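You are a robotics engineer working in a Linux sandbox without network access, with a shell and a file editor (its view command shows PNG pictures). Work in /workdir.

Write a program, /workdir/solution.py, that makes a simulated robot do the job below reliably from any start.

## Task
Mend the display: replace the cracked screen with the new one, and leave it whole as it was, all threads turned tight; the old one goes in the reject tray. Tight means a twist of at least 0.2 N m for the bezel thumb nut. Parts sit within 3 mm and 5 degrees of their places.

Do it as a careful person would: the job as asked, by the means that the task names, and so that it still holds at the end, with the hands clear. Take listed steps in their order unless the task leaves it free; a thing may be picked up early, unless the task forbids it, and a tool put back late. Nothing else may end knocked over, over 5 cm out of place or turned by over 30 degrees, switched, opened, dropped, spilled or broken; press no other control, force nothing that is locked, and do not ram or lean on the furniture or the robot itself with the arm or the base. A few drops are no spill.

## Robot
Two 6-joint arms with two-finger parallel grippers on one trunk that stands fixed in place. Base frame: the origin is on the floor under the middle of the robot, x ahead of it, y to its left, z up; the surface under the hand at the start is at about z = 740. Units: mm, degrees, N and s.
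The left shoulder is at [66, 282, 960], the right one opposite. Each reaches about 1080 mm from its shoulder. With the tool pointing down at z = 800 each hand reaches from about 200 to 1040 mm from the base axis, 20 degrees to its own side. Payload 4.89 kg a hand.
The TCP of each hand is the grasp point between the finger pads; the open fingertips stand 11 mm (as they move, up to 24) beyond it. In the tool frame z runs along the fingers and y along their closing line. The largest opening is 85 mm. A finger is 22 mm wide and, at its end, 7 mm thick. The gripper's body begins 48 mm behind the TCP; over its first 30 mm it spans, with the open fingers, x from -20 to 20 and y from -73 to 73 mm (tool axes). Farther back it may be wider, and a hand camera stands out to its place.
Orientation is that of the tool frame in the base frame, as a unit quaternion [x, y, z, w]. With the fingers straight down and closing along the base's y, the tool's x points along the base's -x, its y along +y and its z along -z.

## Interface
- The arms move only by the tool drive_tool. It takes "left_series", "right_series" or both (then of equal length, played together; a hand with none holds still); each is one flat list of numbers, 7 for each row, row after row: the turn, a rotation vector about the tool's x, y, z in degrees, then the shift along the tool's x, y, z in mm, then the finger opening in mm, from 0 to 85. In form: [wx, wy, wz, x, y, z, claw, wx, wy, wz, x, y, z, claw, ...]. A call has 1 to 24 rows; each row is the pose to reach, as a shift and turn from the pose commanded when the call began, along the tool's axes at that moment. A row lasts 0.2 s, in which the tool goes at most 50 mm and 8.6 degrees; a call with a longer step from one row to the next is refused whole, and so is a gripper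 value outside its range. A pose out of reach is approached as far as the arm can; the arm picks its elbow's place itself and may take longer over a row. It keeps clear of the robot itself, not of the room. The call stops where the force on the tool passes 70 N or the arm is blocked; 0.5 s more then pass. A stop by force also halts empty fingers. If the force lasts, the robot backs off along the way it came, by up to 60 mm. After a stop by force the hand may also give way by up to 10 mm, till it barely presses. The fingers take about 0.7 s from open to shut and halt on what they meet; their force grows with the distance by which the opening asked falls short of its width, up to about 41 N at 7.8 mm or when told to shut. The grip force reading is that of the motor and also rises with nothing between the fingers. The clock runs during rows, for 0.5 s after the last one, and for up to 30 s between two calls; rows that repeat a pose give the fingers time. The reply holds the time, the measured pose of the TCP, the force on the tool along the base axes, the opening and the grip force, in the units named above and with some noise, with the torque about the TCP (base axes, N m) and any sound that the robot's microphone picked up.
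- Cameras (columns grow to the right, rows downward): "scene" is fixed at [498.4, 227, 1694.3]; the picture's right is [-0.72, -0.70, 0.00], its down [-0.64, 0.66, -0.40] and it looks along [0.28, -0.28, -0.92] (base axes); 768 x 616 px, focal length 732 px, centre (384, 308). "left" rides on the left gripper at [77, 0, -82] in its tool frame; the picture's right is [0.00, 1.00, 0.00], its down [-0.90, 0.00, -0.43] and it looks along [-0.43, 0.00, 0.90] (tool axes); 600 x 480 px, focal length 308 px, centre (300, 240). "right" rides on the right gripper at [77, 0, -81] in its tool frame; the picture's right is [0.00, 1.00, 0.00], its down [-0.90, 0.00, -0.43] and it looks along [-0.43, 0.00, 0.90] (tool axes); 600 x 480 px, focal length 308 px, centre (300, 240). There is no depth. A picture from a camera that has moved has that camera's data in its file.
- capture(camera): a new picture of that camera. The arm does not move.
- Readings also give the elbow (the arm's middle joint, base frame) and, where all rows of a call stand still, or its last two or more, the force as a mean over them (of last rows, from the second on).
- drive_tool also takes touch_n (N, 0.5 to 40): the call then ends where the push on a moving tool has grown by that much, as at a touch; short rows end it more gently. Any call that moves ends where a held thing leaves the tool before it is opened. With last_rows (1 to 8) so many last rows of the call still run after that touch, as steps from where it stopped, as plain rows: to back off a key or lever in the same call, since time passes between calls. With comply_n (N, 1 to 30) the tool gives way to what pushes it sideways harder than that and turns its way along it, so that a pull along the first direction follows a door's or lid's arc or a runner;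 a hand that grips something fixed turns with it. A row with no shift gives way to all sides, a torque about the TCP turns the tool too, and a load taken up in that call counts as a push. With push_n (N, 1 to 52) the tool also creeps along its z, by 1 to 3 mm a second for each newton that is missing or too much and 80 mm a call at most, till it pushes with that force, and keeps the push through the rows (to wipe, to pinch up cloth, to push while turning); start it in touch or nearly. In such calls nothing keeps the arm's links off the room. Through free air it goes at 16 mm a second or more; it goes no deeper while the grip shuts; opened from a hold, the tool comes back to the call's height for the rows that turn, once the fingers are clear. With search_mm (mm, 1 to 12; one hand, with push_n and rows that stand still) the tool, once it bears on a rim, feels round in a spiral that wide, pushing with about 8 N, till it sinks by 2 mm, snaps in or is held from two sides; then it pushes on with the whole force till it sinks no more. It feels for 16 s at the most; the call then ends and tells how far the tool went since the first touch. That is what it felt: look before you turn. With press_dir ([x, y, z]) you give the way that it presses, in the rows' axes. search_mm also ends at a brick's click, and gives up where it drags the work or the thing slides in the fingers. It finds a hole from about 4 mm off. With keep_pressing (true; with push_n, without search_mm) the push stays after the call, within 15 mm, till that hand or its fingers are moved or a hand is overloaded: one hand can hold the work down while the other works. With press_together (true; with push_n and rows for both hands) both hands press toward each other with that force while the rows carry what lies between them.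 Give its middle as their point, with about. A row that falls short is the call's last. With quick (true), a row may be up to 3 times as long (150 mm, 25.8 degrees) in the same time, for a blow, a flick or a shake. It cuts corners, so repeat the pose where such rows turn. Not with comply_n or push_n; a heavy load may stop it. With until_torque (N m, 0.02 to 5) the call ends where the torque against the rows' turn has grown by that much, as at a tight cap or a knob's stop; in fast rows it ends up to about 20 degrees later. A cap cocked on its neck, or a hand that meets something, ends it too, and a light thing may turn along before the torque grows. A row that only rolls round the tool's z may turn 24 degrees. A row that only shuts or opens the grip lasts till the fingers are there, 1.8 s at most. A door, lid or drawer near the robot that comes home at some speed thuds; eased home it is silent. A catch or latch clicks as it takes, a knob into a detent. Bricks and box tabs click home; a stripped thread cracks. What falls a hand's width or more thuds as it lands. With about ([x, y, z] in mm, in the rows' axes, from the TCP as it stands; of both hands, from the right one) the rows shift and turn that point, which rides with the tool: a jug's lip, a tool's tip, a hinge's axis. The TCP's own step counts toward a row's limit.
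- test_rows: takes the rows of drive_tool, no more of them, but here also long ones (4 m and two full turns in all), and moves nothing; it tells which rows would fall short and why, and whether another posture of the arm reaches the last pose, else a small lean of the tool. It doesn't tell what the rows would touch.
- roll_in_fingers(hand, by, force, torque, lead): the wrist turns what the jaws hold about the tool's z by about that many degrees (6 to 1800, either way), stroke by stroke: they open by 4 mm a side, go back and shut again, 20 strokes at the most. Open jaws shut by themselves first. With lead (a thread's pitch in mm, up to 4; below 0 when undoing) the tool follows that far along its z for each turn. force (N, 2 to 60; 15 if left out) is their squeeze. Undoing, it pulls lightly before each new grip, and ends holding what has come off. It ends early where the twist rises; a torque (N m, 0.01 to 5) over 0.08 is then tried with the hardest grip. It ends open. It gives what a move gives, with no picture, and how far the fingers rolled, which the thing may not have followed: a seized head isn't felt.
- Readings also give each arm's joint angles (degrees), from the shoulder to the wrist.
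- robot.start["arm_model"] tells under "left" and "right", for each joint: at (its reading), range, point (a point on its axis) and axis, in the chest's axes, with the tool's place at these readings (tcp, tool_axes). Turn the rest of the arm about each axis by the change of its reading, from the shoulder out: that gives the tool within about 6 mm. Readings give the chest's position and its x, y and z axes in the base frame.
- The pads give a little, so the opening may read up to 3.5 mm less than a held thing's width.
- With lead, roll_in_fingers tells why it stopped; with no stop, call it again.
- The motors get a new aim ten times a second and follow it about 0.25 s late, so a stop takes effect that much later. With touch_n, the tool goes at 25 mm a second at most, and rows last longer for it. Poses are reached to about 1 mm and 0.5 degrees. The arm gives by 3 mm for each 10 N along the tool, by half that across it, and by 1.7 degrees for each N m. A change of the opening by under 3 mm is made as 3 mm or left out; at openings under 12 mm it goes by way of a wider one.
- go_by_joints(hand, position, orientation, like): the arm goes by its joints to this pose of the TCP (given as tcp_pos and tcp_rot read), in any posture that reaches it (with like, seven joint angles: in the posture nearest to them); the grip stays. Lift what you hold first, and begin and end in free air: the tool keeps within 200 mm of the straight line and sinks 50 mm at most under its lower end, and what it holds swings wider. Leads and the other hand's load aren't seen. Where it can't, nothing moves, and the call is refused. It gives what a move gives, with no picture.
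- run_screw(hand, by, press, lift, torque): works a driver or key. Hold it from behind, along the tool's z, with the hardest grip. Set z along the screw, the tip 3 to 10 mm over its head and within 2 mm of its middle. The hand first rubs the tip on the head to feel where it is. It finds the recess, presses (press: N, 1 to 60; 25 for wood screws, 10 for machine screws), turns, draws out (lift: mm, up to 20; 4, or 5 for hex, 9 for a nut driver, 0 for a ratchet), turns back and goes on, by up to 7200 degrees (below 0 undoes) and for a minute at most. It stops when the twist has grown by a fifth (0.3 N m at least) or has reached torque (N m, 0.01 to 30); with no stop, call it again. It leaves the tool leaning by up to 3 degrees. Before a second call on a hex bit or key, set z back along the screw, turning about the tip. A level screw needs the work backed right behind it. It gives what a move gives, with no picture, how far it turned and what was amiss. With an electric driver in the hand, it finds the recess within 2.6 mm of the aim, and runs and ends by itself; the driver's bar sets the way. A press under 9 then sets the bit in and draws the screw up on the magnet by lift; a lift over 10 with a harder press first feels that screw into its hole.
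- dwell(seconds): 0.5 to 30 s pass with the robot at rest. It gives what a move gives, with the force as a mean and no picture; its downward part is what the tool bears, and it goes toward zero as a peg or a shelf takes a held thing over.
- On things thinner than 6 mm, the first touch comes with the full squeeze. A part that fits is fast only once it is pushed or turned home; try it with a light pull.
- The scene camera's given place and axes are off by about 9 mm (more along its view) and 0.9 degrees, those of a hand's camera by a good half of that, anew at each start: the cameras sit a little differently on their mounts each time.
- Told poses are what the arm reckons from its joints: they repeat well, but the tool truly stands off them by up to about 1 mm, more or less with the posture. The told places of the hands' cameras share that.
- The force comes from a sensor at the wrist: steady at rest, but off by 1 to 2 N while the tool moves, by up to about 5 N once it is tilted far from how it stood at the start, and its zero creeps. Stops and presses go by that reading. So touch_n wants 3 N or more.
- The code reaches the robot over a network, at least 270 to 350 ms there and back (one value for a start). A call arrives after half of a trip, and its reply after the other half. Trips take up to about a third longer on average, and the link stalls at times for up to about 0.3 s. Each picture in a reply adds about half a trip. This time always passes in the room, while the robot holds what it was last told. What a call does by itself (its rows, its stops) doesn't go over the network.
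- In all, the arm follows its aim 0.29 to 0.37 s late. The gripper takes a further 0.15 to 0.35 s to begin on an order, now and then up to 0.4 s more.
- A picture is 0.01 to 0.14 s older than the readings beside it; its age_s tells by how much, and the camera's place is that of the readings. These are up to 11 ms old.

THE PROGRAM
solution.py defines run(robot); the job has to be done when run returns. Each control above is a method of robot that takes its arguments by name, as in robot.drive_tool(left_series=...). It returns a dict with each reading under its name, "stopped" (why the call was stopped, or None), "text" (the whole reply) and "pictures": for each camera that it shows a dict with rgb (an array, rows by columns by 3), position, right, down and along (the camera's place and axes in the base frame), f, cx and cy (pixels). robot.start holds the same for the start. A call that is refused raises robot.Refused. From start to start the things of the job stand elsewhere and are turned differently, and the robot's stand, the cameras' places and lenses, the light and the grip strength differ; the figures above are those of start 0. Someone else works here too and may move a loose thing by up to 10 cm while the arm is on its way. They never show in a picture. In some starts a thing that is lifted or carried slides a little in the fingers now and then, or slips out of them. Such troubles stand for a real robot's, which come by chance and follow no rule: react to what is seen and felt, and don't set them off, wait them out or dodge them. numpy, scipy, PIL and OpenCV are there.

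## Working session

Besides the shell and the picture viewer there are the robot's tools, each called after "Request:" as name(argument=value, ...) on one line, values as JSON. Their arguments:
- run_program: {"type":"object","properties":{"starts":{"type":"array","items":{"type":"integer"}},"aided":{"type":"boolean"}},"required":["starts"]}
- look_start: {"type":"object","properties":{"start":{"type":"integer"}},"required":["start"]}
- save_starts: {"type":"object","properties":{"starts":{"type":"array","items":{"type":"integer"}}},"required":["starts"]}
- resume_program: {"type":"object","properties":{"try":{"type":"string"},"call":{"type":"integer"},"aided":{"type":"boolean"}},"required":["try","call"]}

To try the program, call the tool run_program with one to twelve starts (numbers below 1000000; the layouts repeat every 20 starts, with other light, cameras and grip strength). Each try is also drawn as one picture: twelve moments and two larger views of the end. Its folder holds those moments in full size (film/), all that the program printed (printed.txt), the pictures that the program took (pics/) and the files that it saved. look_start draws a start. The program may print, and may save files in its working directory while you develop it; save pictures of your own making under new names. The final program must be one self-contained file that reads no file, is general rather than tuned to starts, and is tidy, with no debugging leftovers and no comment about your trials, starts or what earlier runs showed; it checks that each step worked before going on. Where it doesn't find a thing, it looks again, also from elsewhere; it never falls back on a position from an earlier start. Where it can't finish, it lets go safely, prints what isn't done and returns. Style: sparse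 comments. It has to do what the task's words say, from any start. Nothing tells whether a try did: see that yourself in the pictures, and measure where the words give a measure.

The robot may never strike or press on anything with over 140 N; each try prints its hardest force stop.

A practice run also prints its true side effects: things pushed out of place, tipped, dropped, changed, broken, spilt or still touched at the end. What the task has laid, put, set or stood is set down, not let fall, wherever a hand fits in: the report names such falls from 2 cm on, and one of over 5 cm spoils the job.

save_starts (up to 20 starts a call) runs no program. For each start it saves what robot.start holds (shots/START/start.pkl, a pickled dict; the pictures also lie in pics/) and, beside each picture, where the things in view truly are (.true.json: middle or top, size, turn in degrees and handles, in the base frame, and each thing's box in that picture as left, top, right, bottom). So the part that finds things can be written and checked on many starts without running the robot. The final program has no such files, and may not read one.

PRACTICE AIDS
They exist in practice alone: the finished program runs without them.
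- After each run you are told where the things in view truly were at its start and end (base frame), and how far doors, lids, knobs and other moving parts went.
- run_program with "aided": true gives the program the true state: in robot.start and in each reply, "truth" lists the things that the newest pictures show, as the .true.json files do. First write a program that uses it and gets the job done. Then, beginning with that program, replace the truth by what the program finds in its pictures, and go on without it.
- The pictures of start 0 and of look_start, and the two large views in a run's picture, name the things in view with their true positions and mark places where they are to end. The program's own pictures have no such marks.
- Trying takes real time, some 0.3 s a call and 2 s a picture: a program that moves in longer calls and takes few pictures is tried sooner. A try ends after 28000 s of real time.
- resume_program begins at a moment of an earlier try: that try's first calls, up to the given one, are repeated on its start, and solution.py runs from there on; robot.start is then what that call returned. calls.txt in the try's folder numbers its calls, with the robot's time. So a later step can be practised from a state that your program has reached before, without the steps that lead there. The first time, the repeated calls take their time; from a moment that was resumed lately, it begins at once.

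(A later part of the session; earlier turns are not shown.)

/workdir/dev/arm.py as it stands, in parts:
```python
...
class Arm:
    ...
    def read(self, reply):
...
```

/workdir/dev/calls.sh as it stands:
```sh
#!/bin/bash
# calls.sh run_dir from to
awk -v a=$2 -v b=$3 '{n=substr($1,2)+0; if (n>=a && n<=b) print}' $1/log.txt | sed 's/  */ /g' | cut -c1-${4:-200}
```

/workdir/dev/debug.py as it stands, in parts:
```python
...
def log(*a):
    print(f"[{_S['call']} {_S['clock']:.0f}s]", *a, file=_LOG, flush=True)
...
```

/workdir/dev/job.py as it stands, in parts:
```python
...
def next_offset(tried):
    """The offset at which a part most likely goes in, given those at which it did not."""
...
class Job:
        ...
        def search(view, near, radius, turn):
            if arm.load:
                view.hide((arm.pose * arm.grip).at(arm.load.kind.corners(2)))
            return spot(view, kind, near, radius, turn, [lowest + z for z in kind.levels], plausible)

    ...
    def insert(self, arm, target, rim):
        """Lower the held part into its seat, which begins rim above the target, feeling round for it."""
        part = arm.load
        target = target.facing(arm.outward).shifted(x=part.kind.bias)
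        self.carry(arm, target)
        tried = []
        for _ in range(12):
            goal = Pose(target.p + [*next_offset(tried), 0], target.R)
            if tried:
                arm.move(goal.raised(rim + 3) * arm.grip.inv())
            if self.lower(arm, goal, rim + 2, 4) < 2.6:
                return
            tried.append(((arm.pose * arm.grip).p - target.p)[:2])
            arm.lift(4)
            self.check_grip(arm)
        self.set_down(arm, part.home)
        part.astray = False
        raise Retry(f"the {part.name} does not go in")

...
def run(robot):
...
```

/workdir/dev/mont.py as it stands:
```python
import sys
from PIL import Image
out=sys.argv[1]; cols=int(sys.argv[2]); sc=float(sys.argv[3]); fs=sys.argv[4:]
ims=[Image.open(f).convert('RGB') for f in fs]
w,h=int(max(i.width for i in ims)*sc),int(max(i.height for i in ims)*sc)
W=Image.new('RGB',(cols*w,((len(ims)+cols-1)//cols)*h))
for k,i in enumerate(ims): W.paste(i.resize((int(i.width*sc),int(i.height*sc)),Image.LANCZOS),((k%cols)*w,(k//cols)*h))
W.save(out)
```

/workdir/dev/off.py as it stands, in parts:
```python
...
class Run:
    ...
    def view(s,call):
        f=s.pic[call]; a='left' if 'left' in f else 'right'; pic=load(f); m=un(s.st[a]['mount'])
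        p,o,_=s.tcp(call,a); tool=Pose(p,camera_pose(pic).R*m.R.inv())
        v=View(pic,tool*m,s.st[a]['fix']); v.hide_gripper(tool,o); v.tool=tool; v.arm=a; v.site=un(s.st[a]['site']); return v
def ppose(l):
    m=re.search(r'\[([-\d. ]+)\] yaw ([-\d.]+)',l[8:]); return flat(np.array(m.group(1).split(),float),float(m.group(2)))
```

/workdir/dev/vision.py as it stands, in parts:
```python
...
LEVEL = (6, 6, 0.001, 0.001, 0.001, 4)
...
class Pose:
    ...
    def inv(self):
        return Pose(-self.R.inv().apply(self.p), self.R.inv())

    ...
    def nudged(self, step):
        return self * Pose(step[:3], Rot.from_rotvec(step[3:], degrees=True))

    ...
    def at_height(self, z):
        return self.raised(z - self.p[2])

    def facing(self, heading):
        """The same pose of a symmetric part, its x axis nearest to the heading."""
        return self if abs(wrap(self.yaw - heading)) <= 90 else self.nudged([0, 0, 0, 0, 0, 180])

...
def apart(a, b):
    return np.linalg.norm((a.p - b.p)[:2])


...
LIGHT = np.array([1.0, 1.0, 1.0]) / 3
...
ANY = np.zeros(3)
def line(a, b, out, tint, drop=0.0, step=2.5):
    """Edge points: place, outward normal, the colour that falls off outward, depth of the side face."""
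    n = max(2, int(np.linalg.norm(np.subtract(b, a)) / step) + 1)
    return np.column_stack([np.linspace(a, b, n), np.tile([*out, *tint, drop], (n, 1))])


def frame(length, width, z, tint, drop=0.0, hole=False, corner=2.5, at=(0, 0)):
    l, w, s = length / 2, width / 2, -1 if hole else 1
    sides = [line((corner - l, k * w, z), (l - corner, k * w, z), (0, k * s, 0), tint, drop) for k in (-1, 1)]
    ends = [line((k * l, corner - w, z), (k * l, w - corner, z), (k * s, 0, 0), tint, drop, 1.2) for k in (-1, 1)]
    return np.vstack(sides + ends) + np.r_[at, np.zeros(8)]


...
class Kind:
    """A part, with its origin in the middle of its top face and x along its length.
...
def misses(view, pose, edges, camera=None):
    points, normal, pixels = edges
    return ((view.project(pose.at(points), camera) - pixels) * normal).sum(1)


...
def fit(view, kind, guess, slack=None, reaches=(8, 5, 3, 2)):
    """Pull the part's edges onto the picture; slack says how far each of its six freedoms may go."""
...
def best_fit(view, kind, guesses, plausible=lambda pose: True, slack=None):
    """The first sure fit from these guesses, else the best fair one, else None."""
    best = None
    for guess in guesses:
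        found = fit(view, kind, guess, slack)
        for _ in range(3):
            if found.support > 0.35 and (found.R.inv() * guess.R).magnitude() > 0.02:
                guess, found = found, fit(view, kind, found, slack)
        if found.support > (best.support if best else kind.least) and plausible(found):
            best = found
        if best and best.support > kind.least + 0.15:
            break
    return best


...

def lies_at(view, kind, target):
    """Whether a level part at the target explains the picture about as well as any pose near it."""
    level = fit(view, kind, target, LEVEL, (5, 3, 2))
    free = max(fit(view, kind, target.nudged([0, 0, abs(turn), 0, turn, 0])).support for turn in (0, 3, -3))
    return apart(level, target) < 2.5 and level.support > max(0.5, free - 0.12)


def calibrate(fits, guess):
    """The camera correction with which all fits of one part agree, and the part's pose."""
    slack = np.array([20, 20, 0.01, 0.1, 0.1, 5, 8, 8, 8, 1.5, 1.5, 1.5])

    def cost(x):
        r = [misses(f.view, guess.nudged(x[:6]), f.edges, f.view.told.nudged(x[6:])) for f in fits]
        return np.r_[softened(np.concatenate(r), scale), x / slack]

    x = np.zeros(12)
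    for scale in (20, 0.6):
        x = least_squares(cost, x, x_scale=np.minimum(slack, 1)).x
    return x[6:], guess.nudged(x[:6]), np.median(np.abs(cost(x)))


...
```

```bash
cd /workdir; dev/calls.sh runs/014_start14 285 345 200
```

```text
[285 671s] l 5 {'touch_n': 4} claw 0 tcp [863.3 25.4 811.1] err [0.09 0.19 0.48] h 90.0 tilt 0.1 F [-0.4 -0.1 0.2] M [ 0.02 -0.06 0.02] open 54.8 
[286 676s] l 19 {'touch_n': 3.5} claw 0 tcp [863.4 25.6 792.4] err [0.19 0.39 0. ] h 90.0 tilt 0.1 F [ 0.5 -0.4 1.5] M [0.06 0.03 0.01] open 54.8 stopped in row 19 (left hand): the force on the tool c
[286 676s] lowered: above by -0.22
[287 677s] l 1 claw 67 tcp [863.4 25.6 792.4] err [0.19 0.39 0. ] h 90.0 tilt 0.2 F [-0.08 -0.08 0.66] M [-0.01 -0.04 0.01] open 66.9 
[288 679s] l 5 claw 67 tcp [863.4 25.7 813.2] err [0.19 0.49 0.3 ] h 90.0 tilt 0.1 F [-0.37 -0.01 -0.67] M [ 0.01 -0.06 0. ] open 66.9 
[289 681s] l 3 claw 67 tcp [863.3 25.9 835.7] err [0.06 0.59 0.22] h 90.1 tilt 0.2 F [-0.15 0.16 -0.41] M [ 0.01 -0.05 0. ] open 66.9 
[290 682s] l 3 claw 85 tcp [862.8 32.6 835.7] err [-0.29 -0.43 0.22] h 90.1 tilt 0.1 F [ 0.06 -0.24 0.17] M [0.08 0. 0.03] open 85.1 
[291 682s] lies_at bezel True TRUE [863.0, 25.0, 777.0] yaw -90.0 tilt 0 z [769.0, 786.0]
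[291 682s] STEP left screw_on
[291 682s] STATE 10
[292 685s] l 3 claw 85 tcp [862.8 32.6 835.6] err [-0.29 -0.43 0.12] h 90.1 tilt 0.2 F [ 0. -0.36 0.3 ] M [ 0.02 -0.02 0.02] open 85.1 
[293 685s] spot stud #1 [863.0 109.4 797.5] yaw 89.96 tilt 0.00 sup 1.00 
[294 687s] l 5 claw 85 tcp [783.5 54.8 834.8] err [-0.84 0.09 -0.68] h 90.1 tilt 0.1 F [-0.16 0. -0.04] M [-0.04 0.04 0.01] open 85.1 
[295 687s] spot nut #1 [784.3 109.6 771.5] yaw 90.16 tilt 0.26 sup 0.96 TRUE [784.0, 109.0, 760.0] yaw 165.0 tilt 0 z [750.0, 770.0] 
[295 687s] level nut [784.2 109.4 769.5] yaw 90.16 tilt 0.00 sup 0.89
[296 691s] l 4 claw 40 tcp [784.5 108.7 834.9] err [ 0.26 -0.67 -0.58] h 90.0 tilt 0.2 F [-0.14 -0.42 -0.08] M [ 0.1 -0.06 0.02] open 40.5 
[297 693s] l 7 {'touch_n': 5} claw 40 tcp [784.7 109.1 801.1] err [ 0.46 -0.27 0.08] h 90.0 tilt 0.2 F [ 0. -0.3 0.4] M [0.05 0.01 0.02] open 40.5 
[298 696s] l 8 {'touch_n': 5} claw 40 tcp [784.2 108.9 778.7] err [-0.04 -0.47 -0.32] h 90.0 tilt 0.2 F [ 0. -0.1 0.6] M [ 0.01 -0.01 0.02] open 40.5 
[299 697s] l 3 claw 32 tcp [784.2 108.9 778.6] err [-0.04 -0.47 -0.42] h 90.0 tilt 0.2 F [-0.22 -0.05 0.6 ] M [-0.03 -0.08 0.02] open 32.3 
[300 699s] l 1 claw 0 tcp [784.2 108.9 778.7] err [-0.04 -0.47 -0.32] h 90.0 tilt 0.2 F [-0.15 -0.02 0.65] M [-0.05 -0.03 0.02] open 24.9 
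[301 701s] l 6 claw 0 tcp [784.5 108.9 786.4] err [ 0.26 -0.47 -0.62] h 90.0 tilt 0.2 F [-0.03 -0.21 -0.81] M [ 0.02 0.01 -0.02] open 24.9 
[302 703s] l 3 claw 0 tcp [784.4 108.9 786.3] err [ 0.16 -0.47 -0.72] h 90.0 tilt 0.2 F [-0.04 -0.26 -0.82] M [ 0.03 0. -0.01] open 24.9 
[303 705s] l 4 claw 0 tcp [784.5 109. 812.8] err [ 0.26 -0.37 0.1 ] h 90.0 tilt 0.2 F [-0.04 -0.03 -0.83] M [ 0.02 0.06 -0.02] open 24.9 
[304 705s] spot nut held [784.5 109.5 803.6] yaw 90.02 tilt 0.14 TRUE [784.0, 109.0, 794.0] yaw 165.0 tilt 0 z [784.0, 804.0]
[304 705s] grip [0.47 0. 9.22] [ 0. 0. -0.]
[305 710s] l 9 {'touch_n': 6} claw 0 tcp [861.9 109.3 834.4] err [-1.12 0.34 -0.3 ] h 90.1 tilt 0.2 F [-0.6 0. -0.9] M [-0.01 -0.06 0.01] open 24.9 
[306 710s] spot nut held [861.9 109.8 825.2] yaw 89.99 tilt 0.13 TRUE [862.0, 109.0, 816.0] yaw 165.0 tilt 0 z [806.0, 826.0]
[306 710s] grip [0.47 0. 9.22] [ 0. 0. -0.]
[307 712s] l 2 {'touch_n': 4} claw 0 tcp [862.8 109.1 828.7] err [-0.22 0.14 -0. ] h 90.1 tilt 0.2 F [-0.1 0.2 0. ] M [-0.02 -0.02 0.02] open 24.9 
[308 715s] l 10 {'touch_n': 3.5} claw 0 tcp [862.6 109.1 816.8] err [-0.42 0.14 -0.2 ] h 90.1 tilt 0.2 F [-0.3 0.4 0.5] M [0.01 0.07 0.03] open 24.9 
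[308 715s] RETRY the left nut found nothing to rest on
[309 716s] l 3 claw 0 tcp [862.9 109. 834.2] err [-0.12 0.04 -0.5 ] h 90.1 tilt 0.2 F [-0.37 -0.23 -1.33] M [ 0. -0.01 0. ] open 24.9 
[310 716s] spot nut held [863.0 109.5 828.9] yaw 89.99 tilt 0.15 sup 0.75 TRUE [863.0, 109.0, 819.0] yaw 165.0 tilt 4 z [808.0, 830.0]
[310 716s] grip [0.47 0.05 5.3 ] [ 0. -0. 0.]
[311 718s] l 1 {'touch_n': 6} claw 0 tcp [862.9 109. 830.9] err [-0.07 0.04 0.11] h 90.1 tilt 0.2 F [-0.2 0.4 0. ] M [-0.05 -0.01 0.01] open 24.9 
[312 718s] spot nut held [863.0 109.5 825.6] yaw 89.99 tilt 0.12 TRUE [863.0, 109.0, 816.0] yaw 165.0 tilt 4 z [805.0, 827.0]
[312 718s] grip [0.47 0.05 5.3 ] [ 0. -0. 0.]
[313 720s] l 2 {'touch_n': 4} claw 0 tcp [862.8 109. 824.5] err [-0.17 0.04 -0.29] h 90.1 tilt 0.2 F [-0.2 0.1 0.1] M [-0.01 -0.03 0.04] open 24.9 
[314 722s] l 10 {'touch_n': 3.5} claw 0 tcp [863.1 109. 823.3] err [0.13 0.04 0. ] h 90.0 tilt 0.1 F [0. 0.2 1. ] M [-0.08 0.02 0.02] open 24.9 stopped in row 5 (left hand): the force on the tool chan
[314 722s] lowered: above by 6.21
[315 724s] l 3 claw 0 tcp [863.2 108.9 827.3] err [ 0.23 -0.06 0. ] h 90.1 tilt 0.2 F [-0.01 0.1 -1.37] M [0.01 0.03 0.01] open 24.9 
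[316 724s] spot nut held [863.3 109.4 822.0] yaw 90.01 tilt 0.15 TRUE [863.0, 109.0, 812.0] yaw 165.0 tilt 2 z [801.0, 823.0]
[316 724s] grip [0.47 0.05 5.3 ] [ 0. -0. 0.]
[317 726s] l 3 claw 0 tcp [862.4 108.9 825.8] err [0.03 0.04 0.01] h 90.0 tilt 0.2 F [ 0.27 0.51 -0.15] M [-0.08 0.01 0.01] open 24.9 
[318 727s] l 1 {'touch_n': 4} claw 0 tcp [862.4 108.9 824.7] err [ 0.03 0.04 -0.09] h 90.0 tilt 0.2 F [-0.1 0.1 0.1] M [ 0. -0.02 0. ] open 24.9 
[319 729s] l 10 {'touch_n': 3.5} claw 0 tcp [862.4 108.8 823.3] err [ 0.03 -0.06 0. ] h 90.1 tilt 0.2 F [-0.4 0.2 0.1] M [-0.03 -0.08 0.02] open 24.9 stopped in row 4 (left hand): the force on the too
[319 729s] lowered: above by 6.21
[320 730s] l 3 claw 0 tcp [862.5 109.1 827.2] err [ 0.13 0.24 -0.1 ] h 90.0 tilt 0.2 F [-0.62 0.29 -0.49] M [ 0.01 -0.11 0.01] open 24.9 
[321 730s] spot nut held [862.6 109.6 821.9] yaw 90.00 tilt 0.14 TRUE [862.0, 109.0, 812.0] yaw 165.0 tilt 2 z [801.0, 823.0]
[321 730s] grip [0.47 0.05 5.3 ] [ 0. -0. 0.]
[322 732s] l 3 claw 0 tcp [862.5 109.7 825.8] err [-0.37 0.04 0.01] h 90.0 tilt 0.2 F [-0.47 -0.22 -0.29] M [-0.05 -0.01 -0.01] open 24.9 
[323 734s] l 1 {'touch_n': 4} claw 0 tcp [862.7 109.6 824.8] err [-0.17 -0.06 0.01] h 90.0 tilt 0.2 F [-0.3 0.4 -0.3] M [-0.06 -0.05 0.01] open 24.9 
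[324 735s] l 10 {'touch_n': 3.5} claw 0 tcp [862.7 109.6 823.5] err [-0.17 -0.06 0. ] h 90.0 tilt 0.2 F [0.1 0.1 0.5] M [-0.02 0.01 0.03] open 24.9 stopped in row 4 (left hand): the force on the tool 
[324 735s] lowered: above by 6.41
[325 737s] l 3 claw 0 tcp [862.6 109.8 827.3] err [-0.27 0.14 -0.2 ] h 90.0 tilt 0.2 F [-0.07 0.11 -0.39] M [0. 0.02 0.02] open 24.9 
[326 737s] spot nut held [862.7 110.3 822.0] yaw 89.98 tilt 0.14 TRUE [863.0, 110.0, 812.0] yaw 165.0 tilt 2 z [801.0, 823.0]
[326 737s] grip [0.47 0.05 5.3 ] [ 0. -0. 0.]
[327 739s] l 3 claw 0 tcp [863.4 108.7 826. ] err [0.13 0.44 0.21] h 90.0 tilt 0.1 F [-0.61 0.83 0.3 ] M [0.01 0. 0.01] open 24.9 
[328 740s] l 1 {'touch_n': 4} claw 0 tcp [863.5 108.3 824.6] err [ 0.23 0.04 -0.19] h 90.0 tilt 0.2 F [ 0. 0.5 -0.1] M [-0.06 0. 0.03] open 24.9 
[329 742s] l 10 {'touch_n': 3.5} claw 0 tcp [863.5 108.4 823.1] err [0.23 0.14 0. ] h 90.0 tilt 0.2 F [0. 0.4 1.4] M [-0.05 -0.01 0.03] open 24.9 stopped in row 5 (left hand): the force on the tool ch
[329 742s] lowered: above by 6.01
[330 744s] l 3 claw 0 tcp [863.5 108.2 827.3] err [ 0.23 -0.06 0.2 ] h 90.0 tilt 0.2 F [ 0. 0.03 -0.56] M [-0.01 -0.04 0.02] open 24.9 
[331 744s] spot nut held [863.6 108.7 822.0] yaw 90.00 tilt 0.13 TRUE [863.0, 108.0, 812.0] yaw 165.0 tilt 2 z [801.0, 823.0]
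[331 744s] grip [0.47 0.05 5.3 ] [ 0. -0. 0.]
[332 746s] l 3 claw 0 tcp [864. 109.4 826.1] err [ 0.23 -0.06 0.31] h 90.0 tilt 0.2 F [-0.3 -1.23 -0.03] M [ 0. -0.06 0.01] open 24.9 
[333 747s] l 1 {'touch_n': 4} claw 0 tcp [863.7 109.5 825.2] err [-0.07 0.04 0.41] h 90.0 tilt 0.1 F [-0.1 0.2 -0.2] M [-0.02 -0.02 0.02] open 24.9 
[334 749s] l 10 {'touch_n': 3.5} claw 0 tcp [863.9 109.4 823.4] err [ 0.13 -0.06 0. ] h 90.0 tilt 0.2 F [0. 0.2 0.8] M [-0.04 -0.04 0.02] open 24.9 stopped in row 5 (left hand): the force on the tool 
[334 749s] lowered: above by 6.31
[335 750s] l 3 claw 0 tcp [864. 109.4 827.3] err [ 0.23 -0.06 -0.1 ] h 90.0 tilt 0.2 F [-0.18 0.12 -0.31] M [0.06 0. 0. ] open 24.9 
[336 750s] spot nut held [864.1 109.9 822.0] yaw 89.99 tilt 0.15 TRUE [864.0, 109.0, 812.0] yaw 165.0 tilt 2 z [801.0, 823.0]
[336 750s] grip [0.47 0.05 5.3 ] [ 0. -0. 0.]
[337 753s] l 3 claw 0 tcp [862.8 108.2 825.5] err [ 0.13 0.14 -0.29] h 90.1 tilt 0.1 F [0.49 0.96 0.17] M [0.03 0.02 0.01] open 24.9 
[338 754s] l 1 {'touch_n': 4} claw 0 tcp [862.6 108.1 824.5] err [-0.07 0.04 -0.29] h 90.0 tilt 0.2 F [-0.7 0. -0.3] M [ 0.02 -0.1 0. ] open 24.9 
[339 757s] l 10 {'touch_n': 3.5} claw 0 tcp [862.9 107.9 816.9] err [ 0.23 -0.16 0. ] h 90.0 tilt 0.1 F [0.1 0.4 0.8] M [-0.13 0.04 0.03] open 24.9 stopped in row 10 (left hand): the force on the tool
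[339 757s] lowered: above by -0.19
[340 758s] l 1 claw 38.0 tcp [862.9 107.9 816.9] err [ 0.23 -0.16 0. ] h 90.0 tilt 0.1 F [-0.15 0.22 0.34] M [-0.05 -0.03 0.01] open 38.1 
[341 762s] l 11 claw 38.0 tcp [863. 107.9 816.9] err [ 0.33 -0.16 0. ] h 332.6 tilt 0.0 F [-0.2 0.1 0.3] M [ 0. -0.05 0.01] open 38.1 
[342 763s] l 1 claw 0 tcp [863. 108. 817.] err [ 0.33 -0.06 0.1 ] h 332.6 tilt 0.0 F [-0.14 0.19 0.36] M [0. 0.01 0. ] open 25.3 
[343 767s] l 14 {'until_torque': 0.2} claw 0 tcp [862.4 108.2 816. ] err [-0.27 0.14 0.02] h 2.9 tilt 0.1 F [-0.9 0.8 0.2] M [-0.06 -0.03 0.04] open 25.3 
[344 769s] l 1 claw 38.0 tcp [862.6 108.2 816. ] err [-0.07 0.14 0.02] h 2.8 tilt 0.1 F [-0.31 0.26 0.1 ] M [-0.01 -0.03 0.02] open 38.1 
[345 773s] l 15 claw 38.0 tcp [862.7 108.3 816.1] err [0.03 0.24 0.12] h 332.7 tilt 0.3 F [-0.3 0.3 0.4] M [-0.04 -0.03 0.01] open 38.1 
```

```bash
cd /workdir; cat dev/off.py; ls runs/014_start19/ | grep fit_025; ls runs/014_start19/pics | head -5;  python dev/t15.py runs/014_*
```

```text
import sys,time,pickle,glob,re; sys.path.insert(0,'/workdir/dev')
exec(open('/workdir/dev/vision.py').read()); from util import load,sp,draw,sheet
np.set_printoptions(suppress=True,precision=2,linewidth=200)
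def un(o): return Pose(o[1],Rot.from_quat(o[2]))
class Run:
    def __init__(s,d):
        s.d=d; s.st=pickle.load(open(sorted(glob.glob(d+'/state_*.pkl'))[-1],'rb'))['arms']
        caps=[int(l.split()[0]) for l in open(d+'/calls.txt') if 'capture' in l]
        fs=sorted([f for f in glob.glob(d+'/pics/*.png') if '/000_' not in f],key=lambda f:int(f.split('/')[-1].split('_')[0]))
        s.pic=dict(zip(caps[len(caps)-len(fs):],fs)); s.log=[(int(l[1:].split()[0]),re.sub(' +',' ',l)) for l in open(d+'/log.txt') if l[0]=='[']
    def tcp(s,call,a):
        l=[l for c,l in s.log if c<=call and re.match(r'\[\d+ \d+s\] '+a[0]+r' \d+ ',l)][-1]
        return np.array(re.search(r'tcp \[(.*?)\]',l).group(1).split(),float),float(re.search(r'open ([-\d.]+)',l).group(1)),float(re.search(r' h ([-\d.]+)',l).group(1))
    def view(s,call):
        f=s.pic[call]; a='left' if 'left' in f else 'right'; pic=load(f); m=un(s.st[a]['mount'])
        p,o,_=s.tcp(call,a); tool=Pose(p,camera_pose(pic).R*m.R.inv())
        v=View(pic,tool*m,s.st[a]['fix']); v.hide_gripper(tool,o); v.tool=tool; v.arm=a; v.site=un(s.st[a]['site']); return v
def ppose(l):
    m=re.search(r'\[([-\d. ]+)\] yaw ([-\d.]+)',l[8:]); return flat(np.array(m.group(1).split(),float),float(m.group(2)))
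fit_0254_049.jpg
fit_0256_050.jpg
000_left.json
000_left.png
000_right.json
000_right.png
000_scene.json
new [-0.77 -0.15] [0.38 0.33] 5 15 dyaw 0.07
window [-0.04  0.03] [0.37 0.15] 4 5 dyaw 0.12
bezel [-0.33  0.4 ] [0.32 0.13] 4 4 dyaw 0.17
nut [-0.28  0.16] [0.32 0.44] 8 13 dyaw 0.11
```

View /tmp/m.png

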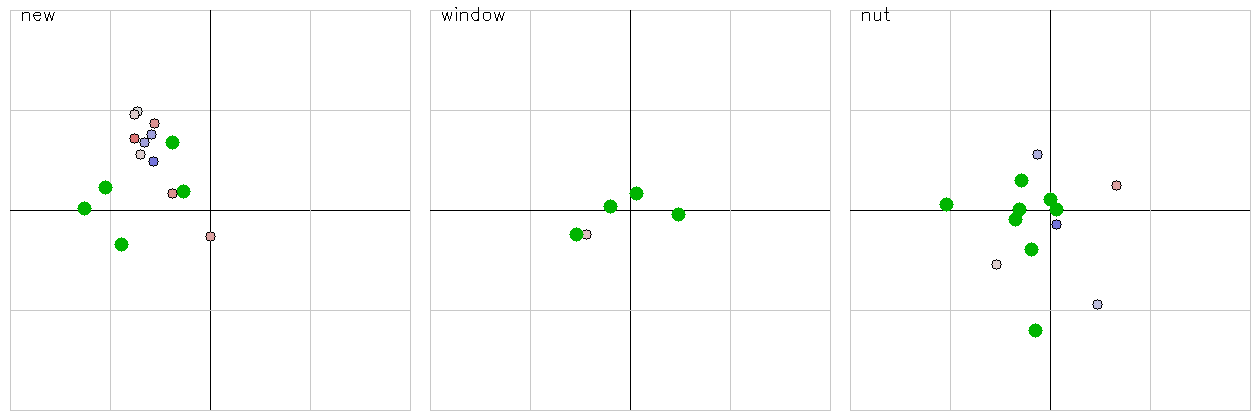

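```bash
cd /workdir; grep -n "STEP" runs/014_start18/log.txt | head -10; dev/calls.sh runs/014_start18 228 262 170 | grep -v "level\|spot"
```

```text
1:[0 0s] STEP left survey
25:[20 44s] STEP right survey
50:[41 89s] STEP right remove_nut
102:[87 200s] STEP left remove_nut
155:[134 317s] STEP left park bezel 35
188:[157 379s] STEP left park window -48
220:[179 424s] STEP right reject
267:[211 486s] STEP right refit new screen empty housing
341:[260 573s] STEP left refit window housing
380:[289 634s] STEP left refit bezel housing
[228 524s] grip [ 0.14 -0.01 16.22] [ 0.01 -0.11 -0.03]
[229 527s] r 6 {'touch_n': 4} claw 0 tcp [763.4 76.7 808.5] err [ 0.36 0.03 -0.5 ] h 270.0 tilt 0.2 F [-0.3 -0.3 -0.1] M [ 0.04 -0.04 0.01] open 42.1 
[230 529s] r 17 {'touch_n': 3.5} claw 0 tcp [763.7 76.8 805.9] err [0.66 0.13 0. ] h 270.0 tilt 0.2 F [-0.4 0.4 0.8] M [-0.03 -0.1 0. ] open 42.1 stopped in row 6 (right 
[230 529s] lowered: above by 12.9
[231 531s] r 3 claw 0 tcp [763.8 76.7 809.8] err [ 0.76 0.03 -0.1 ] h 270.0 tilt 0.2 F [-0.61 0.1 -0.37] M [-0.04 -0.1 -0.01] open 42.1 
[232 531s] grip [ 0.14 0.05 16.22] [ 0.01 -0.12 -0.03]
[233 533s] r 3 claw 0 tcp [763.9 76.7 809.8] err [ 1. 0.03 -0.2 ] h 270.0 tilt 0.2 F [-0.68 0.07 -0.4 ] M [-0.01 -0.07 0. ] open 42.1 
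[234 534s] r 1 {'touch_n': 4} claw 0 tcp [763.6 76.6 808.6] err [ 0.7 -0.07 -0.4 ] h 270.0 tilt 0.2 F [-0.5 0.1 -0.1] M [-0.02 -0.07 0. ] open 42.1 
[235 536s] r 17 {'touch_n': 3.5} claw 0 tcp [764. 76.8 806. ] err [1.1 0.13 0. ] h 270.0 tilt 0.2 F [-0.6 0.3 1. ] M [-0.03 -0.11 0. ] open 42.1 stopped in row 6 (right h
[235 536s] lowered: above by 13.0
[236 538s] r 3 claw 0 tcp [763.2 76.4 810.1] err [ 0.3 -0.27 0.1 ] h 270.0 tilt 0.2 F [-0.59 0.06 -0.59] M [ 0.01 -0.07 0. ] open 42.1 
[237 538s] grip [ 0.13 0.02 16.22] [ 0.01 -0.12 -0.02]
[238 540s] r 3 claw 0 tcp [763.2 76.4 810.1] err [ 0.33 -0.27 0.1 ] h 270.0 tilt 0.2 F [-0.59 0.07 -0.61] M [-0.01 -0.08 0. ] open 42.1 
[239 541s] r 1 {'touch_n': 4} claw 0 tcp [763. 76.6 808.6] err [ 0.13 -0.07 -0.4 ] h 270.0 tilt 0.2 F [-0.4 -0.1 -0.1] M [ 0.01 -0.06 0.01] open 42.1 
[240 543s] r 17 {'touch_n': 3.5} claw 0 tcp [763.5 76.6 805.9] err [ 0.63 -0.07 0. ] h 270.0 tilt 0.0 F [-0.8 -0.1 1.5] M [ 0.08 -0.15 -0.02] open 42.1 stopped in row 6 (
[240 543s] lowered: above by 12.9
[241 545s] r 3 claw 0 tcp [763.5 76.7 810. ] err [0.63 0.03 0.1 ] h 270.0 tilt 0.2 F [-0.38 0.14 -0.37] M [-0.03 -0.02 0.01] open 42.1 
[242 545s] grip [ 0.14 0.03 16.22] [ 0.01 -0.12 -0.02]
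[243 547s] r 3 claw 0 tcp [763.5 76.7 810. ] err [ 0.82 0.03 -0. ] h 270.0 tilt 0.2 F [-0.34 0.1 -0.46] M [-0.01 -0.04 0. ] open 42.1 
[244 548s] r 1 {'touch_n': 4} claw 0 tcp [763.4 76.4 808.6] err [ 0.72 -0.27 -0.4 ] h 270.0 tilt 0.2 F [-0.2 0.3 -0.6] M [-0.05 -0.03 -0.01] open 42.1 
[245 550s] r 17 {'touch_n': 3.5} claw 0 tcp [763.7 76.7 806. ] err [1.02 0.03 0. ] h 270.0 tilt 0.2 F [-0.3 -0.1 1.1] M [-0.01 -0.06 0.03] open 42.1 stopped in row 6 (rig
[245 550s] lowered: above by 13.0
[246 552s] r 3 claw 0 tcp [763.7 76.6 809.8] err [ 1.02 -0.07 -0.2 ] h 270.0 tilt 0.2 F [-0.52 0.09 -0.56] M [-0.01 -0.04 -0.01] open 42.1 
[247 552s] grip [ 0.14 0.04 16.22] [ 0.02 -0.12 -0.03]
[248 554s] r 3 claw 0 tcp [763.7 76.6 809.8] err [ 1.01 -0.08 -0.2 ] h 270.0 tilt 0.2 F [-0.44 0.08 -0.59] M [-0.04 -0.07 -0.01] open 42.1 
[249 555s] r 1 {'touch_n': 4} claw 0 tcp [763.7 76.6 808.8] err [ 1.01 -0.08 -0.2 ] h 270.0 tilt 0.2 F [-0.7 -0.5 -0.4] M [ 0.06 -0.1 -0.01] open 42.1 
[250 557s] r 17 {'touch_n': 3.5} claw 0 tcp [763.9 76.6 806. ] err [ 1.21 -0.08 0. ] h 270.0 tilt 0.2 F [-0.4 -0.1 0.7] M [ 0.01 -0.09 -0.01] open 42.1 stopped in row 5 (
[250 557s] lowered: above by 13.0
[251 558s] r 3 claw 0 tcp [763.1 76.2 809.9] err [ 0.41 -0.48 -0.1 ] h 270.0 tilt 0.2 F [-0.44 0.12 -0.37] M [-0.02 -0.08 -0.02] open 42.1 
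[252 558s] grip [ 0.13 0.02 16.22] [ 0.01 -0.12 -0.02]
[253 561s] r 3 claw 0 tcp [763.1 76.2 809.9] err [ 0.43 -0.46 -0.1 ] h 270.0 tilt 0.2 F [-0.39 0.22 -0.38] M [-0.07 -0.05 -0.01] open 42.1 
[254 562s] r 1 {'touch_n': 4} claw 0 tcp [762.9 76.3 808.8] err [ 0.23 -0.36 -0.2 ] h 270.0 tilt 0.2 F [-0.7 0.6 -0.4] M [-0.09 -0.1 -0.01] open 42.1 
[255 566s] r 17 {'touch_n': 3.5} claw 0 tcp [763.2 76.3 793.2] err [ 0.53 -0.36 0. ] h 270.0 tilt 0.2 F [-0.3 0.2 0.5] M [-0.02 -0.07 0.02] open 42.1 stopped in row 17 (r
[255 566s] lowered: above by 0.2
[256 568s] r 1 claw 54 tcp [763.2 76.3 793.2] err [ 0.53 -0.36 0. ] h 270.0 tilt 0.2 F [-0.49 0.04 0.32] M [-0.03 -0.11 0.02] open 53.8 
[257 570s] r 4 claw 54 tcp [763.4 76.2 806.6] err [ 0.73 -0.46 -0.6 ] h 270.0 tilt 0.2 F [-0.52 0.36 -0.05] M [-0.07 -0.05 0. ] open 53.8 
[258 571s] r 3 claw 54 tcp [763.5 76.2 835.7] err [ 0.68 -0.37 -0.08] h 270.0 tilt 0.2 F [-0.77 0.18 0.13] M [-0.04 -0.12 -0.01] open 53.8 
[259 573s] r 3 claw 85 tcp [763.9 67. 835.5] err [ 0.57 0.18 -0.28] h 270.0 tilt 0.2 F [-0.31 0.22 -0.06] M [-0.04 -0.07 0. ] open 84.6 
[260 573s] lies_at screen True TRUE [763.0, 76.0, 772.0] yaw -90.0 tilt 0 z [768.0, 777.0]
[260 573s] STEP left refit window housing
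[260 573s] STATE 8
[261 577s] r 14 claw 85 tcp [ 593.2 -254.5 950.8] err [-0.11 0.67 1.02] h 180.1 tilt 0.3 F [-0.92 -0.25 0.24] M [-0.04 -0.05 0. ] open 84.6 
[262 581s] l 14 claw 85 tcp [762.8 82.4 834.8] err [-0.6 -0.62 -1.08] h 89.9 tilt 0.3 F [ 0.54 -0.36 0.7 ] M [-0.06 0.02 -0.01] open 85.0 
```

View /workdir/runs/014_start19/fit_0254_049.jpg

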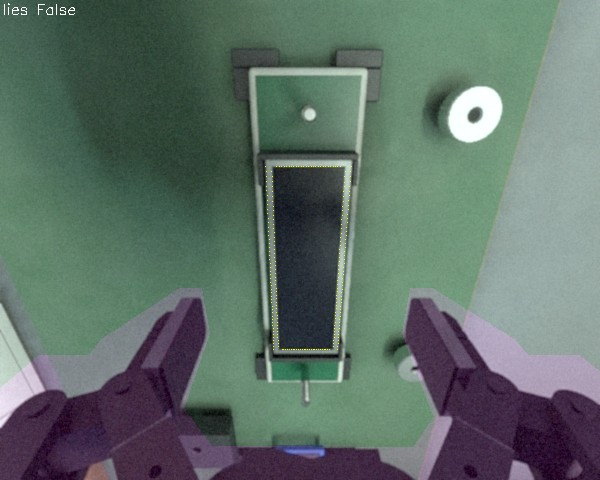

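```bash
cd /workdir; for d in runs/014_*; do echo $d; grep -A1 -E "spot (screen|window|bezel) #" $d/log.txt | grep -v "^--" | sed 's/  */ /g' | awk '/spot/{printf "%s z %s tilt %s sup %s | ", $4, $8, $12, $14} /level/{print "lvl", $7, $13}' ; done
```

```text
runs/014_start14
bezel z 785.1] tilt 0.60 sup 0.72 | lvl 785.5] 0.71
window z 781.8] tilt 0.09 sup 1.00 | lvl 781.5] 1.00
screen z 776.0] tilt 0.60 sup 0.98 | lvl 776.2] 0.98
screen z 760.3] tilt 0.37 sup 0.99 | lvl  
screen z 766.6] tilt 0.36 sup 0.99 | lvl 767.2] 0.99
window z 763.5] tilt 0.16 sup 1.00 | lvl 763.5] 1.00
bezel z 775.4] tilt 0.28 sup 0.73 | lvl 775.5] 0.71
runs/014_start17
bezel z 785.9] tilt 0.41 sup 0.76 | lvl 785.8] 0.75
window z 781.7] tilt 0.34 sup 1.00 | lvl 781.8] 1.00
screen z 775.9] tilt 0.60 sup 0.99 | lvl 776.4] 0.98
screen z 761.5] tilt 0.51 sup 0.99 | lvl 762.4] 0.99
screen z 766.7] tilt 0.17 sup 1.00 | lvl 767.4] 1.00
window z 763.3] tilt 0.24 sup 1.00 | lvl 763.8] 1.00
bezel z 775.9] tilt 0.51 sup 0.71 | lvl 775.8] 0.71
runs/014_start18
bezel z 785.8] tilt 0.20 sup 0.70 | lvl 785.9] 0.69
window z 782.2] tilt 0.35 sup 1.00 | lvl 781.9] 1.00
screen z 776.2] tilt 0.36 sup 1.00 | lvl 776.8] 0.99
screen z 761.8] tilt 0.57 sup 0.99 | lvl 762.8] 0.99
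screen z 767.2] tilt 0.35 sup 1.00 | lvl 767.8] 1.00
window z 763.9] tilt 0.28 sup 1.00 | lvl 763.9] 1.00
bezel z 775.7] tilt 0.32 sup 0.72 | lvl 775.9] 0.70
runs/014_start19
bezel z 785.1] tilt 0.54 sup 0.71 | lvl 785.4] 0.73
window z 781.4] tilt 0.23 sup 1.00 | lvl 781.4] 1.00
screen z 776.7] tilt 0.58 sup 0.97 | lvl 777.2] 0.98
screen z 761.6] tilt 0.06 sup 0.99 | lvl  
screen z 767.5] tilt 0.54 sup 0.99 | lvl 768.2] 0.99
screen z 776.4] tilt 0.33 sup 1.00 | lvl 777.2] 1.00
screen z 767.2] tilt 0.35 sup 0.99 | lvl 768.2] 0.80
window z 763.0] tilt 0.17 sup 1.00 | lvl 763.4] 1.00
bezel z 774.9] tilt 0.43 sup 0.74 | lvl 775.4] 0.72
```

```bash
cd /workdir; cat > dev/t31.py <<'EOF'
exec(open('/workdir/dev/off.py').read())
cases=[]
for d in sys.argv[1:]:
    R=Run(d)
    for i,(c,l) in enumerate(R.log):
        if ('spot screen #' in l or 'spot screen held' in l) and 'None' not in l[:40]:
            m=re.search(r'z \[([\d.]+), ([\d.]+)\]',l)
            p=ppose(l)
            if not m or abs(float(m.group(2))-float(m.group(1))-9)>1: continue
            v=R.view(c); held='held' in l
            if not held: p=p.at_height(float(m.group(2))+v.site.p[2]-750)
            cases.append((v,p.facing(v.tool.yaw),held))
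print(len(cases))
for L,Wd,z in [(119.7,36.2,.3),(119.7,36.2,0),(119.7,36.2,-.3),(119.2,36.2,.3),(119.2,36.2,0),(119.2,36,0),(119,36,0),(119.4,36,-.2)]:
    K=Kind('s',(125,42,9),[frame(L,Wd,z,LIGHT,hole=True)]+[line((-60,k*21,0),(60,k*21,0),(0,k,0),ANY) for k in(-1,1)])
    out={0:[],1:[]}
    for v,p,h in cases:
        f=fit(v,K,p,None,(5,3,2)); lv=fit(v,K,p,LEVEL,(5,3,2)); d=p.inv()*f
        out[h].append([d.p[2],*d.slopes,f.support,lv.support,(p.inv()*lv).p[0],np.sqrt(np.mean(misses(v,lv,lv.edges)**2))])
    print(L,Wd,z,'rest',np.mean(out[0],0),np.std(out[0],0)[:2],'held',np.mean(out[1],0),np.std(out[1],0)[:2])
EOF
python dev/t31.py runs/014_* runs/012_start1[0-3]
```

```text
156
119.7 36.2 0.3 rest [ 0.01  0.12  0.06  0.99  0.94 -0.01  0.39] [0.56 0.26] held [-0.19  0.03  0.02  0.97  0.96 -0.01  0.44] [0.35 0.14]
119.7 36.2 0 rest [ 0.22  0.06  0.09  0.99  0.92 -0.07  0.4 ] [0.59 0.21] held [ 0.03 -0.02  0.03  0.97  0.95 -0.1   0.43] [0.35 0.14]
119.7 36.2 -0.3 rest [ 0.42 -0.01  0.06  0.99  0.87 -0.13  0.43] [0.6  0.23] held [ 0.27 -0.06  0.02  0.97  0.89 -0.19  0.45] [0.34 0.13]
119.2 36.2 0.3 rest [ 0.12 -0.13  0.06  0.99  0.9   0.21  0.4 ] [0.55 0.28] held [-0.11 -0.19  0.05  0.96  0.95  0.21  0.45] [0.36 0.13]
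119.2 36.2 0 rest [ 0.32 -0.2   0.04  0.99  0.83  0.15  0.42] [0.57 0.29] held [ 0.12 -0.24  0.04  0.97  0.81  0.12  0.44] [0.35 0.13]
119.2 36 0 rest [ 0.59 -0.02  0.04  0.99  0.83  0.15  0.46] [0.56 0.29] held [ 0.45 -0.01  0.05  0.97  0.81  0.12  0.45] [0.33 0.13]
119 36 0 rest [ 0.63 -0.12  0.03  0.99  0.77  0.25  0.46] [0.55 0.3 ] held [ 0.48 -0.11  0.06  0.97  0.75  0.22  0.45] [0.33 0.13]
119.4 36 -0.2 rest [0.69 0.04 0.01 0.98 0.82 0.02 0.47] [0.58 0.29] held [ 0.58  0.05  0.03  0.97  0.77 -0.03  0.45] [0.34 0.13]
```

```bash
cd /workdir; python - <<'EOF'
import re
p='dev/vision.py'; s=open(p).read()
old=s[s.index('def lies_at('):s.index('def calibrate(')]
new='''def lies_at(view, kind, target):
    """Whether the part shows level at the target, or no pose near it explains the picture much better."""
    level = fit(view, kind, target, LEVEL, (5, 3, 2))
    free = max((fit(view, kind, target.nudged([0, 0, abs(turn), 0, turn, 0])) for turn in (0, 3, -3)),
               key=lambda pose: pose.support)
    if free.support > kind.least and free.tilt < 1 and abs(free.p[2] - target.p[2]) < 1.4:
        level = free
    return apart(level, target) < 2.5 and level.support > max(0.5, free.support - 0.12)


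'''
s=s.replace(old,new)
s=s.replace("if best and best.support > kind.least + 0.15:","if best and best.support > kind.least + 0.1:")
open(p,'w').write(s)
p='dev/job.py'; s=open(p).read()
s=s.replace('''        tried = []
        for _ in range(12):
            goal = Pose(target.p + [*next_offset(tried), 0], target.R)
''','''        tried, lag = [], np.zeros(2)
        for _ in range(12):
            offset = next_offset(tried) - lag
            goal = Pose(target.p + [*offset, 0], target.R)
''')
s=s.replace('''            tried.append(((arm.pose * arm.grip).p - target.p)[:2])
''','''            tried.append(((arm.pose * arm.grip).p - target.p)[:2])
            lag = np.clip((lag + 2 * (tried[-1] - offset)) / 3, -1, 1)
''')
open(p,'w').write(s)
EOF
grep -n "least" dev/vision.py | head -20; cat dev/cases.py; cat dev/t27.py
```

```text
6:from scipy.optimize import least_squares
152:    def __init__(self, name, size, edges, zones=(), bite=0.0, least=0.6, slack=FREE, round_=False, pair=0.0,
156:        self.bite, self.least, self.slack, self.levels, self.rests = bite, least, slack, levels, rests
185:DISPLAY = Kind("display", (204, 55, 17), DISPLAY_EDGES, BEZEL_ZONES, least=0.45)
192:              least=0.75, bias=-0.2, **LYING)
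195:              least=0.75, bias=-0.6, **LYING)
198:           bite=14.0, least=0.55, slack=UPRIGHT, round_=True,
200:STUD_END = Kind("stud", (6, 6, 30), [circle(0, 0, 2.1, LIGHT, 24)], least=0.7, slack=LEVEL, round_=True)
202:            [(-14, -2, "yellow", 0.5), (-48, -14, "yellow", 0.2), (5, 16, "yellow", -0.3)], least=0.4, slack=LEVEL)
204:             [(-4, 0, "green", -0.5), (7, 16, "green", 0.5)], least=0.3, slack=LEVEL, pair=38.5)
373:        if found.support > (best.support if best else kind.least) and plausible(found):
375:        if best and best.support > kind.least + 0.1:
431:    if free.support > kind.least and free.tilt < 1 and abs(free.p[2] - target.p[2]) < 1.4:
446:        x = least_squares(cost, x, x_scale=np.minimum(slack, 1)).x
"""collect (run, call, kind, last pose, truth, logged pose) for close looks at loose flat parts"""
exec(open('/workdir/dev/off.py').read())
import ast
cases=[]
for d in sys.argv[1:]:
    R=Run(d); dropped=False
    for i,(c,l) in enumerate(R.log):
        if 'LOST' in l: dropped=True
        if 'STEP' in l: dropped=False
        m=re.search(r'spot (bezel|window|screen) #',l)
        if m and 'TRUE' in l and c in R.pic and not any(' grip [' in x for cc,x in R.log[i:i+3] if cc==c):
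            T=l.split('TRUE')[1]; t=np.array(ast.literal_eval(re.search(r'(\[.*?\])',T).group(1))); yaw=float(T.split('yaw')[1].split()[0]); tilt=float(T.split('tilt')[1].split()[0])
            cases.append((d,c,m.group(1),t,yaw,tilt,dropped))
pickle.dump(cases,open('/tmp/cases.pkl','wb')); print(len(cases),sum(c[-1] for c in cases))
exec(open('/workdir/dev/off.py').read())
K={'screen':SCREEN,'window':WINDOW,'bezel':BEZEL}; runs={}; rng=np.random.default_rng(0); res={k:[] for k in K}
for d,c,k,t,yaw,tilt,dr in pickle.load(open('/tmp/cases.pkl','rb')):
    if not dr and rng.random()<.6: continue
    R=runs.get(d) or Run(d); runs[d]=R; v=R.view(c); kind=K[k]; far=v.tool.p[2]-t[2]>150
    near=flat([*v.tool.p[:2],810],v.tool.yaw); low=v.site.p[2]+kind.height
    if apart(near,Pose(t,None))>(150 if far else 40): continue
    t0=time.time(); f=spot(v,kind,near,*((150,90) if far else (40,24)),[low+z for z in kind.levels]); dt=time.time()-t0
    if not f: print(d[5:],c,k,'NONE',t,yaw,tilt,far,round(dt,1)); continue
    err=f.at([0,0,-kind.height/2])-t; res[k].append([f.support,*err,f.tilt-tilt,dt])
    if abs(err).max()>2.5 or abs(f.tilt-tilt)>2: print(d[5:],c,k,sp(f),err,tilt,far,round(dt,1))
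for k,r in res.items():
    r=np.array(r); print(k,len(r),np.percentile(r[:,0],[0,10,25,50]),'mean',r[:,1:].mean(0),'sd',r[:,1:].std(0),'max',abs(r[:,1:]).max(0))
```

```bash
cd /workdir; for s in 14 17 18 19; do grep "spot bezel #" runs/014_start$s/log.txt | cut -c2-5; done | tr '\n' ' '; python - <<'EOF'
import glob,re,subprocess
fs=[]
for s in (14,18):
    for l in open(f'/workdir/runs/014_start{s}/log.txt'):
        if 'spot bezel #' in l: c=int(l[1:].split()[0]); fs+=glob.glob(f'/workdir/runs/014_start{s}/fit_{c:04d}_*')[:1]
subprocess.run(['python','dev/mont.py','/tmp/m.png','2','1.3',*fs])
EOF
```

```text
140  270  140  272  139  293  139  332  
```

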